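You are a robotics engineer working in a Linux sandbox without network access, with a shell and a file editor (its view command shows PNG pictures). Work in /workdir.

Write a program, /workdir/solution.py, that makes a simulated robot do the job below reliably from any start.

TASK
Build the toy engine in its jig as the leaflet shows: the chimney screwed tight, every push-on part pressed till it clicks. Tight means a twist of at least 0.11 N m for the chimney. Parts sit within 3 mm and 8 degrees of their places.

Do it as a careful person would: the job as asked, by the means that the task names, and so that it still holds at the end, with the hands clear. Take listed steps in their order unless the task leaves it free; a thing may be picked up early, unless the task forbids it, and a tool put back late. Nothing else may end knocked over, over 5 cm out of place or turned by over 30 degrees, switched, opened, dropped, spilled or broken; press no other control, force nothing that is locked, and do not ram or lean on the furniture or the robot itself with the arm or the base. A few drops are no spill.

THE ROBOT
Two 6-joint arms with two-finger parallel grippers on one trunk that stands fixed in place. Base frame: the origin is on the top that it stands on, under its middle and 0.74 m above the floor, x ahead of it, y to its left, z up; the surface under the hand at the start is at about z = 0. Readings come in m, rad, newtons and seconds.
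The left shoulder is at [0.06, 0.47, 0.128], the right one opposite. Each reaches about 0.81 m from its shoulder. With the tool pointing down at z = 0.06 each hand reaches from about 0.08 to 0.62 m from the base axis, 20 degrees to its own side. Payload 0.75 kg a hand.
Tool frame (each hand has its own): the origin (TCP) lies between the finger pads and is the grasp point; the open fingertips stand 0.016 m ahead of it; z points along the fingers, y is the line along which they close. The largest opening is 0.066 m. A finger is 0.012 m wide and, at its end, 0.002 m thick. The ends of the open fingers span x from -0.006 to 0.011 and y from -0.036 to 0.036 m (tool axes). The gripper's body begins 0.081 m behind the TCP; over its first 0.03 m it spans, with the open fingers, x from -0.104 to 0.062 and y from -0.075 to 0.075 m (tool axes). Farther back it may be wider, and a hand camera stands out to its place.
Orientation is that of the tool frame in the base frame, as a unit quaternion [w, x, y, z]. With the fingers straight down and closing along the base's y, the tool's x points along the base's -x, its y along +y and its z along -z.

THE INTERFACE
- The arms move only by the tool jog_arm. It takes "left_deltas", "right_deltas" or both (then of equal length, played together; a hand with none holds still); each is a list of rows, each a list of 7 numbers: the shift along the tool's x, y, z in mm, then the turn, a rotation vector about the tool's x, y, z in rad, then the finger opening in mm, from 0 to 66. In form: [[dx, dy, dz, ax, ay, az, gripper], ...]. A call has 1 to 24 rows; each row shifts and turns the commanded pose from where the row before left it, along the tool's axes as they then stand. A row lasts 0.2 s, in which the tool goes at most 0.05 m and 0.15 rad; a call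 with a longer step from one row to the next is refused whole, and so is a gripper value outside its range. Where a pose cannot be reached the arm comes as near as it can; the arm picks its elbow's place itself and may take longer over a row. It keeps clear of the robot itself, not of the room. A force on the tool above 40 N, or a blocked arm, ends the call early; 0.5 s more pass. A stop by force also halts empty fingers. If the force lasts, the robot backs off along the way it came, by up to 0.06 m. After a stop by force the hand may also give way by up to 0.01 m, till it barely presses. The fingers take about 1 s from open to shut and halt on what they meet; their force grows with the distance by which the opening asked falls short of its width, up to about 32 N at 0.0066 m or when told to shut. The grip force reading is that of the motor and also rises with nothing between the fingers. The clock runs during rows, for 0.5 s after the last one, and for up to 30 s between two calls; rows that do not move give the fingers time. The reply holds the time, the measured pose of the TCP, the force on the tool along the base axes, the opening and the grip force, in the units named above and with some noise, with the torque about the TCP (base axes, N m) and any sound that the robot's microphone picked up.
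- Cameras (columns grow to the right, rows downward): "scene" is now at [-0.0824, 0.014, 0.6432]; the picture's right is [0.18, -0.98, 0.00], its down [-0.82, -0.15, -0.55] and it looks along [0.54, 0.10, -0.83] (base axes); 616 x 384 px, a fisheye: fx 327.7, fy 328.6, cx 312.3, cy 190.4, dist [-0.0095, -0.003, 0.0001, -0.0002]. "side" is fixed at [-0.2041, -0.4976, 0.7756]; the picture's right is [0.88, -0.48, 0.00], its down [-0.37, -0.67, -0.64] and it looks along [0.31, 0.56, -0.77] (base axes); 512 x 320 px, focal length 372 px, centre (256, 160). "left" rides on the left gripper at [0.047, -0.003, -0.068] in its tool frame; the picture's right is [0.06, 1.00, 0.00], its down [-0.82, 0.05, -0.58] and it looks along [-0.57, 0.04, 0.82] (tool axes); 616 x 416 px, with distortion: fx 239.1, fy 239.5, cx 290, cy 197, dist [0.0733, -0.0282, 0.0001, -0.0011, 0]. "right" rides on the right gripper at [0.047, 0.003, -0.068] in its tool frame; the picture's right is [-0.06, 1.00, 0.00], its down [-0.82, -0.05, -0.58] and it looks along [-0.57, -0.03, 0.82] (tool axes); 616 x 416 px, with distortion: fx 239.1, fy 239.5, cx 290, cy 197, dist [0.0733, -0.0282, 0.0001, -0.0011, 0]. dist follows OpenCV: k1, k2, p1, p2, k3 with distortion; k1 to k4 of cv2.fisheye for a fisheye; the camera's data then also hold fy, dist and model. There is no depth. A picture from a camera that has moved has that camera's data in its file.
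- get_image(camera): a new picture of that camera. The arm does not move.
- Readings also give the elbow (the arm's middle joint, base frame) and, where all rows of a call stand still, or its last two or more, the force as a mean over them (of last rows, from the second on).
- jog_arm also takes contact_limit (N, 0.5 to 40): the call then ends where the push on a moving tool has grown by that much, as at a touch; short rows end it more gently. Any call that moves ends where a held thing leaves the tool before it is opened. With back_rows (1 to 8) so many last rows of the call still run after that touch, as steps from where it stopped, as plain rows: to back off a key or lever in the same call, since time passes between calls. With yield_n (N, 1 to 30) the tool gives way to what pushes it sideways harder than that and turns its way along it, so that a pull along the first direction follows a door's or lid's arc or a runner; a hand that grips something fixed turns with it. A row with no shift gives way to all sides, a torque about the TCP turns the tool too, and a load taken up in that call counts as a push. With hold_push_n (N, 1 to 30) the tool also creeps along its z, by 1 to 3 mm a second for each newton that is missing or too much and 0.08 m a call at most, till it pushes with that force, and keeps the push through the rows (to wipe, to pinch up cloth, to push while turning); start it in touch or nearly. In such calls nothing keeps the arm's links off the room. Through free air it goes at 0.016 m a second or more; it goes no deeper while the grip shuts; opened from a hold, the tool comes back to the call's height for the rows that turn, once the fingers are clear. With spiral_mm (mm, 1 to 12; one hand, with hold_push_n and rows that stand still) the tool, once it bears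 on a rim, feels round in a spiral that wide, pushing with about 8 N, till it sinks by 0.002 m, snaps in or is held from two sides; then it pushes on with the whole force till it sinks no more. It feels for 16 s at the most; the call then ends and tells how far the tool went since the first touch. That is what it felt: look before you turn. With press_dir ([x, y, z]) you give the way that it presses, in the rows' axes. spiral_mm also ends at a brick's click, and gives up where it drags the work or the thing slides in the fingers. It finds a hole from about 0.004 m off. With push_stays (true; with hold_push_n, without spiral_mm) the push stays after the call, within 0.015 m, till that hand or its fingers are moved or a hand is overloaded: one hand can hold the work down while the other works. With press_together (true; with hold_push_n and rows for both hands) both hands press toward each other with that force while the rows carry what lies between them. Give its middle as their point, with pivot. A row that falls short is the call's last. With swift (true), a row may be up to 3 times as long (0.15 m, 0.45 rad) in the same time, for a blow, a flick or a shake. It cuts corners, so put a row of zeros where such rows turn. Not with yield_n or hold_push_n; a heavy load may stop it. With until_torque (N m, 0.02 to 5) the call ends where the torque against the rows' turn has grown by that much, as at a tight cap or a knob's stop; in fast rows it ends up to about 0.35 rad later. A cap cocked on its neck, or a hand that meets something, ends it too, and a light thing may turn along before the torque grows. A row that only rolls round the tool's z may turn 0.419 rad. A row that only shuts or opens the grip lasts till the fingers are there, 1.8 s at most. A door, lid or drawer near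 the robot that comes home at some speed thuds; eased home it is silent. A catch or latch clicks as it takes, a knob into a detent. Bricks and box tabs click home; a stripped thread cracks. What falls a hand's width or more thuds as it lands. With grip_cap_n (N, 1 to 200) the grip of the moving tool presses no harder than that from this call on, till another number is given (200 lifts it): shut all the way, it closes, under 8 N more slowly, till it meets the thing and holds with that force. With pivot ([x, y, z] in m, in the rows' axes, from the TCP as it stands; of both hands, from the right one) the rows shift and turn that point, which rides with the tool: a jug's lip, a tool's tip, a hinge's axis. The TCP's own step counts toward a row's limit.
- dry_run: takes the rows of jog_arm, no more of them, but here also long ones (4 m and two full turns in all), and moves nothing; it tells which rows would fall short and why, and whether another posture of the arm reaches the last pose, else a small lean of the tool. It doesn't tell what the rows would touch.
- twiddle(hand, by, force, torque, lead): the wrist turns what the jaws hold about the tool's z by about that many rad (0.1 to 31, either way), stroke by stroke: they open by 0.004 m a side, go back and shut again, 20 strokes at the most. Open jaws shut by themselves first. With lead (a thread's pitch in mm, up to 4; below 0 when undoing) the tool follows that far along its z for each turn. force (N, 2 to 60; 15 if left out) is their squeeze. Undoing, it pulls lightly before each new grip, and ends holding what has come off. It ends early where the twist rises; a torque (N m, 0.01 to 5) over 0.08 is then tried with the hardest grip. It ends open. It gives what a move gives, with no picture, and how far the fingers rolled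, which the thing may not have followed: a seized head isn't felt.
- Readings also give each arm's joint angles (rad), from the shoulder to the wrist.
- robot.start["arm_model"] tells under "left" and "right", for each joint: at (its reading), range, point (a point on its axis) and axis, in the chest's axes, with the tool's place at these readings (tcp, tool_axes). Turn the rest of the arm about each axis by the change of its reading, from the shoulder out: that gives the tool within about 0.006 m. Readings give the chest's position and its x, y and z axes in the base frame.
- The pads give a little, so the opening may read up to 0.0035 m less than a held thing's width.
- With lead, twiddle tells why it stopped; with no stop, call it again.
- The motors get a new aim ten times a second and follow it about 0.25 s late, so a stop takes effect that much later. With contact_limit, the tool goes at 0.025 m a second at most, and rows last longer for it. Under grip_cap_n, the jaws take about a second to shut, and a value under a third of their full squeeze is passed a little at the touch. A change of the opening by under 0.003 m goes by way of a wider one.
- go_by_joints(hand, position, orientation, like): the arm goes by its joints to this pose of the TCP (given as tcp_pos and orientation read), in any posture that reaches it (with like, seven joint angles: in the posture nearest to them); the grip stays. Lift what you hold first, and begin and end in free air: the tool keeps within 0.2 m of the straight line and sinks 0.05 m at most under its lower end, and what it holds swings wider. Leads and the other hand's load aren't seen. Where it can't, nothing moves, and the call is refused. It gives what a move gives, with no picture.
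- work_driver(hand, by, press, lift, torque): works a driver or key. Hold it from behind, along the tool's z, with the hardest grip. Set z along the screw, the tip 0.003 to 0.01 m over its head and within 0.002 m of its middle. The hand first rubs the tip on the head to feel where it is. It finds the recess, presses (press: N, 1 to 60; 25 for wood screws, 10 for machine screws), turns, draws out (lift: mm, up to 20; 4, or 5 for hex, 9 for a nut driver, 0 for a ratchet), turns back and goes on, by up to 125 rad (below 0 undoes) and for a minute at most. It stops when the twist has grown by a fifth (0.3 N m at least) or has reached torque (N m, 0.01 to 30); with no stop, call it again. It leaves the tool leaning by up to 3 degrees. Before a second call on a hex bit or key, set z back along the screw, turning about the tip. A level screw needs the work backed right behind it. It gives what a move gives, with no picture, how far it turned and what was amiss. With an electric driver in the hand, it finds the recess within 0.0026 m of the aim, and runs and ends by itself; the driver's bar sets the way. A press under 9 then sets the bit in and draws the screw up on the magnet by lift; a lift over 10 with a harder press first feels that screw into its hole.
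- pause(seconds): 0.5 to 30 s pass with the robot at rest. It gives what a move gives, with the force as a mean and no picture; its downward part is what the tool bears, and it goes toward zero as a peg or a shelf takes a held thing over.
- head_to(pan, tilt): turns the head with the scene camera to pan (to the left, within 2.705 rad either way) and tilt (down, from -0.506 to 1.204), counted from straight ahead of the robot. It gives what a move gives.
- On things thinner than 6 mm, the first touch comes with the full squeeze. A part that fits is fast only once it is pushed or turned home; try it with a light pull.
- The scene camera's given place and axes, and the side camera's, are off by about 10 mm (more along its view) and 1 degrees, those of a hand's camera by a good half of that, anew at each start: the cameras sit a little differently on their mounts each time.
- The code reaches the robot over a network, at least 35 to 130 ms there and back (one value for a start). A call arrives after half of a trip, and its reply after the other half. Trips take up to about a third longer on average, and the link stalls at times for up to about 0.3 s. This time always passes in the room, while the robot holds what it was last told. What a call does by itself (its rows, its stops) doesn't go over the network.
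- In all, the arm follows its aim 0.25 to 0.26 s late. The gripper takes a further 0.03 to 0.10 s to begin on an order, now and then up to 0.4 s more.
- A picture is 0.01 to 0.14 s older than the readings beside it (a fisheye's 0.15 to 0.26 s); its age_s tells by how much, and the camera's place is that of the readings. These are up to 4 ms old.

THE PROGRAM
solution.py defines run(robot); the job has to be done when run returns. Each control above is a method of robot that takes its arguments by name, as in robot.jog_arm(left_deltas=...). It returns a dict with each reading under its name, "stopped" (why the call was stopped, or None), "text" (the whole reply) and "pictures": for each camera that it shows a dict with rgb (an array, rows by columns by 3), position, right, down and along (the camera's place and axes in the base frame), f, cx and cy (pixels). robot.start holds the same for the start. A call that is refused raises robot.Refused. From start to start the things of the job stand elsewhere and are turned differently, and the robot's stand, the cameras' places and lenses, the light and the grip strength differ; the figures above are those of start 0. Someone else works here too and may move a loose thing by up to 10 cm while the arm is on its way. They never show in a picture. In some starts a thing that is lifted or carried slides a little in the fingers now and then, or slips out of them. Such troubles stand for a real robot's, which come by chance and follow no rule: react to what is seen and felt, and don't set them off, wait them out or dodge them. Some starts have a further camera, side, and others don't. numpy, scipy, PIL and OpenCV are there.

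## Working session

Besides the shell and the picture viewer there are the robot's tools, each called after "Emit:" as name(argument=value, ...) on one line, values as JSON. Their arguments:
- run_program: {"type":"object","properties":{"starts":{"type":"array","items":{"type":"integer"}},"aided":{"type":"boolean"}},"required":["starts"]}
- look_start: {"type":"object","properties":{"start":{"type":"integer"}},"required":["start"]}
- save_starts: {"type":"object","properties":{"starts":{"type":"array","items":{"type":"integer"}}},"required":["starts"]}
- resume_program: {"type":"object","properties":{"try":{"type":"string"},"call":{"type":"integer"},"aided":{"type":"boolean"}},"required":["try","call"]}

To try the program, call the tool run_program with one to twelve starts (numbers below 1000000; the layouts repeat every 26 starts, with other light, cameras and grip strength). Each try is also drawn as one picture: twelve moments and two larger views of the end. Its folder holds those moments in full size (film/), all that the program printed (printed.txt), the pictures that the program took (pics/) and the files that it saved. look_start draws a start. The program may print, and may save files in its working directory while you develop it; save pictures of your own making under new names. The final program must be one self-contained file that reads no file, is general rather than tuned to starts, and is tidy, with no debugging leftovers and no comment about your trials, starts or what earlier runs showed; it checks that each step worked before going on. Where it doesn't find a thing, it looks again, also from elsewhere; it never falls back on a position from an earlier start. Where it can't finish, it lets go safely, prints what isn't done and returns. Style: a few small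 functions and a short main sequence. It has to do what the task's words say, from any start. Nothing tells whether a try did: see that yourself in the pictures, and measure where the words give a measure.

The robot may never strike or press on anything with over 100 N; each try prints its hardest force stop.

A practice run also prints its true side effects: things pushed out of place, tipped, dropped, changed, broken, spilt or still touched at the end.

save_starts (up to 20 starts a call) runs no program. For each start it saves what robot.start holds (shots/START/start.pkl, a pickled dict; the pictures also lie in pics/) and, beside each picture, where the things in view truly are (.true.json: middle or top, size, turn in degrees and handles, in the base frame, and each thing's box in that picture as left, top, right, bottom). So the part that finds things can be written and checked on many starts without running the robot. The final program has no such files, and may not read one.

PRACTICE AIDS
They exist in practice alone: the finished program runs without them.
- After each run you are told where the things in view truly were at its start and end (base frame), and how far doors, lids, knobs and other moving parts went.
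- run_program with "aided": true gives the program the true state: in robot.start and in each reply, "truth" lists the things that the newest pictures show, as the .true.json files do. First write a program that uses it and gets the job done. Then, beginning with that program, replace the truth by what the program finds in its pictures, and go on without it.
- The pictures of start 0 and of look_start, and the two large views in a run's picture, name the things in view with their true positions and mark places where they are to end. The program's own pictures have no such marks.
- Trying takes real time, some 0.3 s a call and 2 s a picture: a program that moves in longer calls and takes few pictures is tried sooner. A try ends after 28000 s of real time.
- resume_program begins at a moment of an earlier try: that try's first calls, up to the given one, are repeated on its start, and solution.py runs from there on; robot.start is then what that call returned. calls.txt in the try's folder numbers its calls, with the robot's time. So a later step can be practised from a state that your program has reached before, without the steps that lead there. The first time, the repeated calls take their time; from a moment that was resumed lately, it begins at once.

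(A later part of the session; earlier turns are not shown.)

```bash
cd /workdir && cmp solution.py dev/final_A.py && echo same && python -m py_compile solution.py && wc -l solution.py && grep -nE "open\(|imread|pickle|truth|imwrite|np\.save|np\.load" solution.py
```

```text
same
1775 solution.py
```

```bash
cd /workdir && cmp solution.py dev/final_A.py && echo same && ls -d runs/066* && for d in runs/066*; do echo "== $d"; ls $d | head -20; cat $d/printed.txt 2>/dev/null; done
```

```text
same
runs/066_start130000
runs/066_start130005
runs/066_start130008
runs/066_start130012
runs/066_start130013
runs/066_start130014
runs/066_start130016
runs/066_start130021
runs/066_start130022
runs/066_start130023
== runs/066_start130000
calls.txt
film
film.png
pics
printed.txt
solution.py
cell: out of reach
headlamp: out of reach
The engine is built.
== runs/066_start130005
calls.txt
film
film.png
pics
printed.txt
solution.py
The engine is built.
== runs/066_start130008
calls.txt
film
film.png
pics
printed.txt
solution.py
The engine is built.
== runs/066_start130012
calls.txt
film
film.png
pics
printed.txt
solution.py
The engine is built.
== runs/066_start130013
calls.txt
film
film.png
pics
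printed.txt
solution.py
weight: it has been moved
The engine is built.
== runs/066_start130014
calls.txt
film
film.png
pics
printed.txt
solution.py
The engine is built.
== runs/066_start130016
calls.txt
film
film.png
pics
printed.txt
solution.py
The engine is built.
== runs/066_start130021
calls.txt
film
film.png
pics
printed.txt
solution.py
The engine is built.
== runs/066_start130022
calls.txt
film
film.png
pics
printed.txt
solution.py
cell: out of reach
boiler: stopped in row 8 (right hand): the held thing left the tool; the commanded pose is now the measured one
The engine is built.
== runs/066_start130023
calls.txt
film
film.png
pics
printed.txt
solution.py
The engine is built.
```

```bash
cd /workdir && grep -n "#" solution.py | grep -iE "start [0-9]|run [0-9]|trial|earlier|debug|TODO|layout" ; grep -n "print(" solution.py; sed -n '/^def run/,$p' solution.py; grep -nE "weight|bunker" solution.py
```

```text
1635:        print(f'{part.name}: the engine has left its bed in the jig')
1722:            print(f'{part.name}: {trouble}')
1771:        print('A push-on part has come loose.' if bench.loose_joints() > 0 else 'The engine is built.')
1773:        print(f'Stopped: {trouble}. Not put on:', ', '.join(part.name for part in bench.todo) or 'nothing')
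def run(robot):
    bench = Bench(robot)
    try:
        get_ready(bench)
        for part in list(bench.todo):
            add(bench, part)
        print('A push-on part has come loose.' if bench.loose_joints() > 0 else 'The engine is built.')
    except (Trouble, robot.Refused) as trouble:
        print(f'Stopped: {trouble}. Not put on:', ', '.join(part.name for part in bench.todo) or 'nothing')
    for arm in bench.arms:
        clear_away(bench, arm)
297:    'weight': [bevelled(STEEL, (-11, 11), (-11, 11), (0, 22), 0.5)],
304:    'bunker': [*mirrored(0, box(YELLOW, (9.1, 11.4), (-23, 23), (0, 23.7))), box(DARK, (-9.1, 9.1), (-20.6, 20.6), (16, 21.2)),
334:         Part('weight', (65.7, 2.4), (0, 13), 22, 11, 34, (0, -12)),
341:        Part('bunker', (-72.6, DECK), (0, 6), 46, 7, 22, (12, 20, -6), True),
361:             'weight': Rotation.create_group('O').as_rotvec()}.get(name, spin[::60] * Z)
364:    if name in ('bunker', 'cab', 'roof'):
374:           'chimney': [Y + Z / 10, -Z], 'dome': [Y, -Z], 'headlamp': [X, -X, Y, -Y, -Z], 'bunker': [X, Y, -Z],
579:                    weight = clearness / (1 + (miss / (0.5 * width)) ** 2) ** 2
580:                    sureness = (edges.slope.T * weight) @ edges.slope / EDGE_NOISE ** 2
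581:                    pull = edges.slope.T @ (weight * offset) / EDGE_NOISE ** 2
584:        self.quality = np.average(clearness * np.exp(-0.5 * miss ** 2), weights=np.where(norm(edges.change) > 0.03, 1, 0.2))
646:        weight = np.exp(-12 * (self.sides @ np.einsum('nij,ni->jn', T[:, :3, :3], unit(T[:, :3, 3])) + 1))
648:        totals = member @ weight + 1e-12
650:        return ((0.1 + 0.9 * (member @ (weight * seen)) / totals) ** shares).prod(0)
1731:    footplate, _, _, dome, headlamp, bunker, cab, roof = BODY
1733:    for part in (cab, roof, bunker, cab, footplate, headlamp, dome):
```

```bash
cd /workdir && for d in runs/066*; do cmp $d/solution.py solution.py && echo "$d same"; done
```

```text
runs/066_start130000 same
runs/066_start130005 same
runs/066_start130008 same
runs/066_start130012 same
runs/066_start130013 same
runs/066_start130014 same
runs/066_start130016 same
runs/066_start130021 same
runs/066_start130022 same
runs/066_start130023 same
```

View /workdir/runs/066_start130022/film.png

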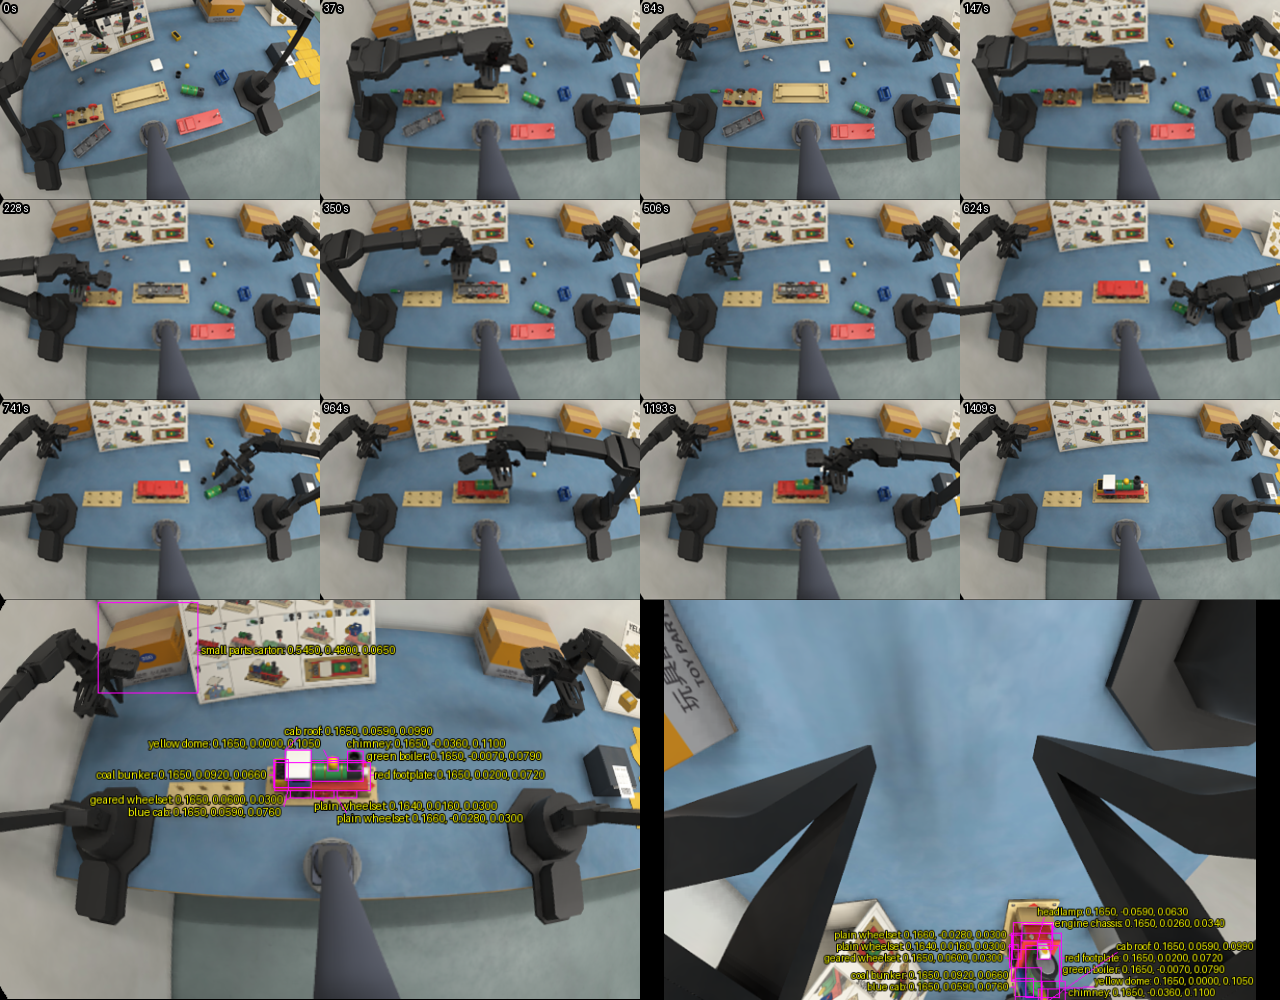

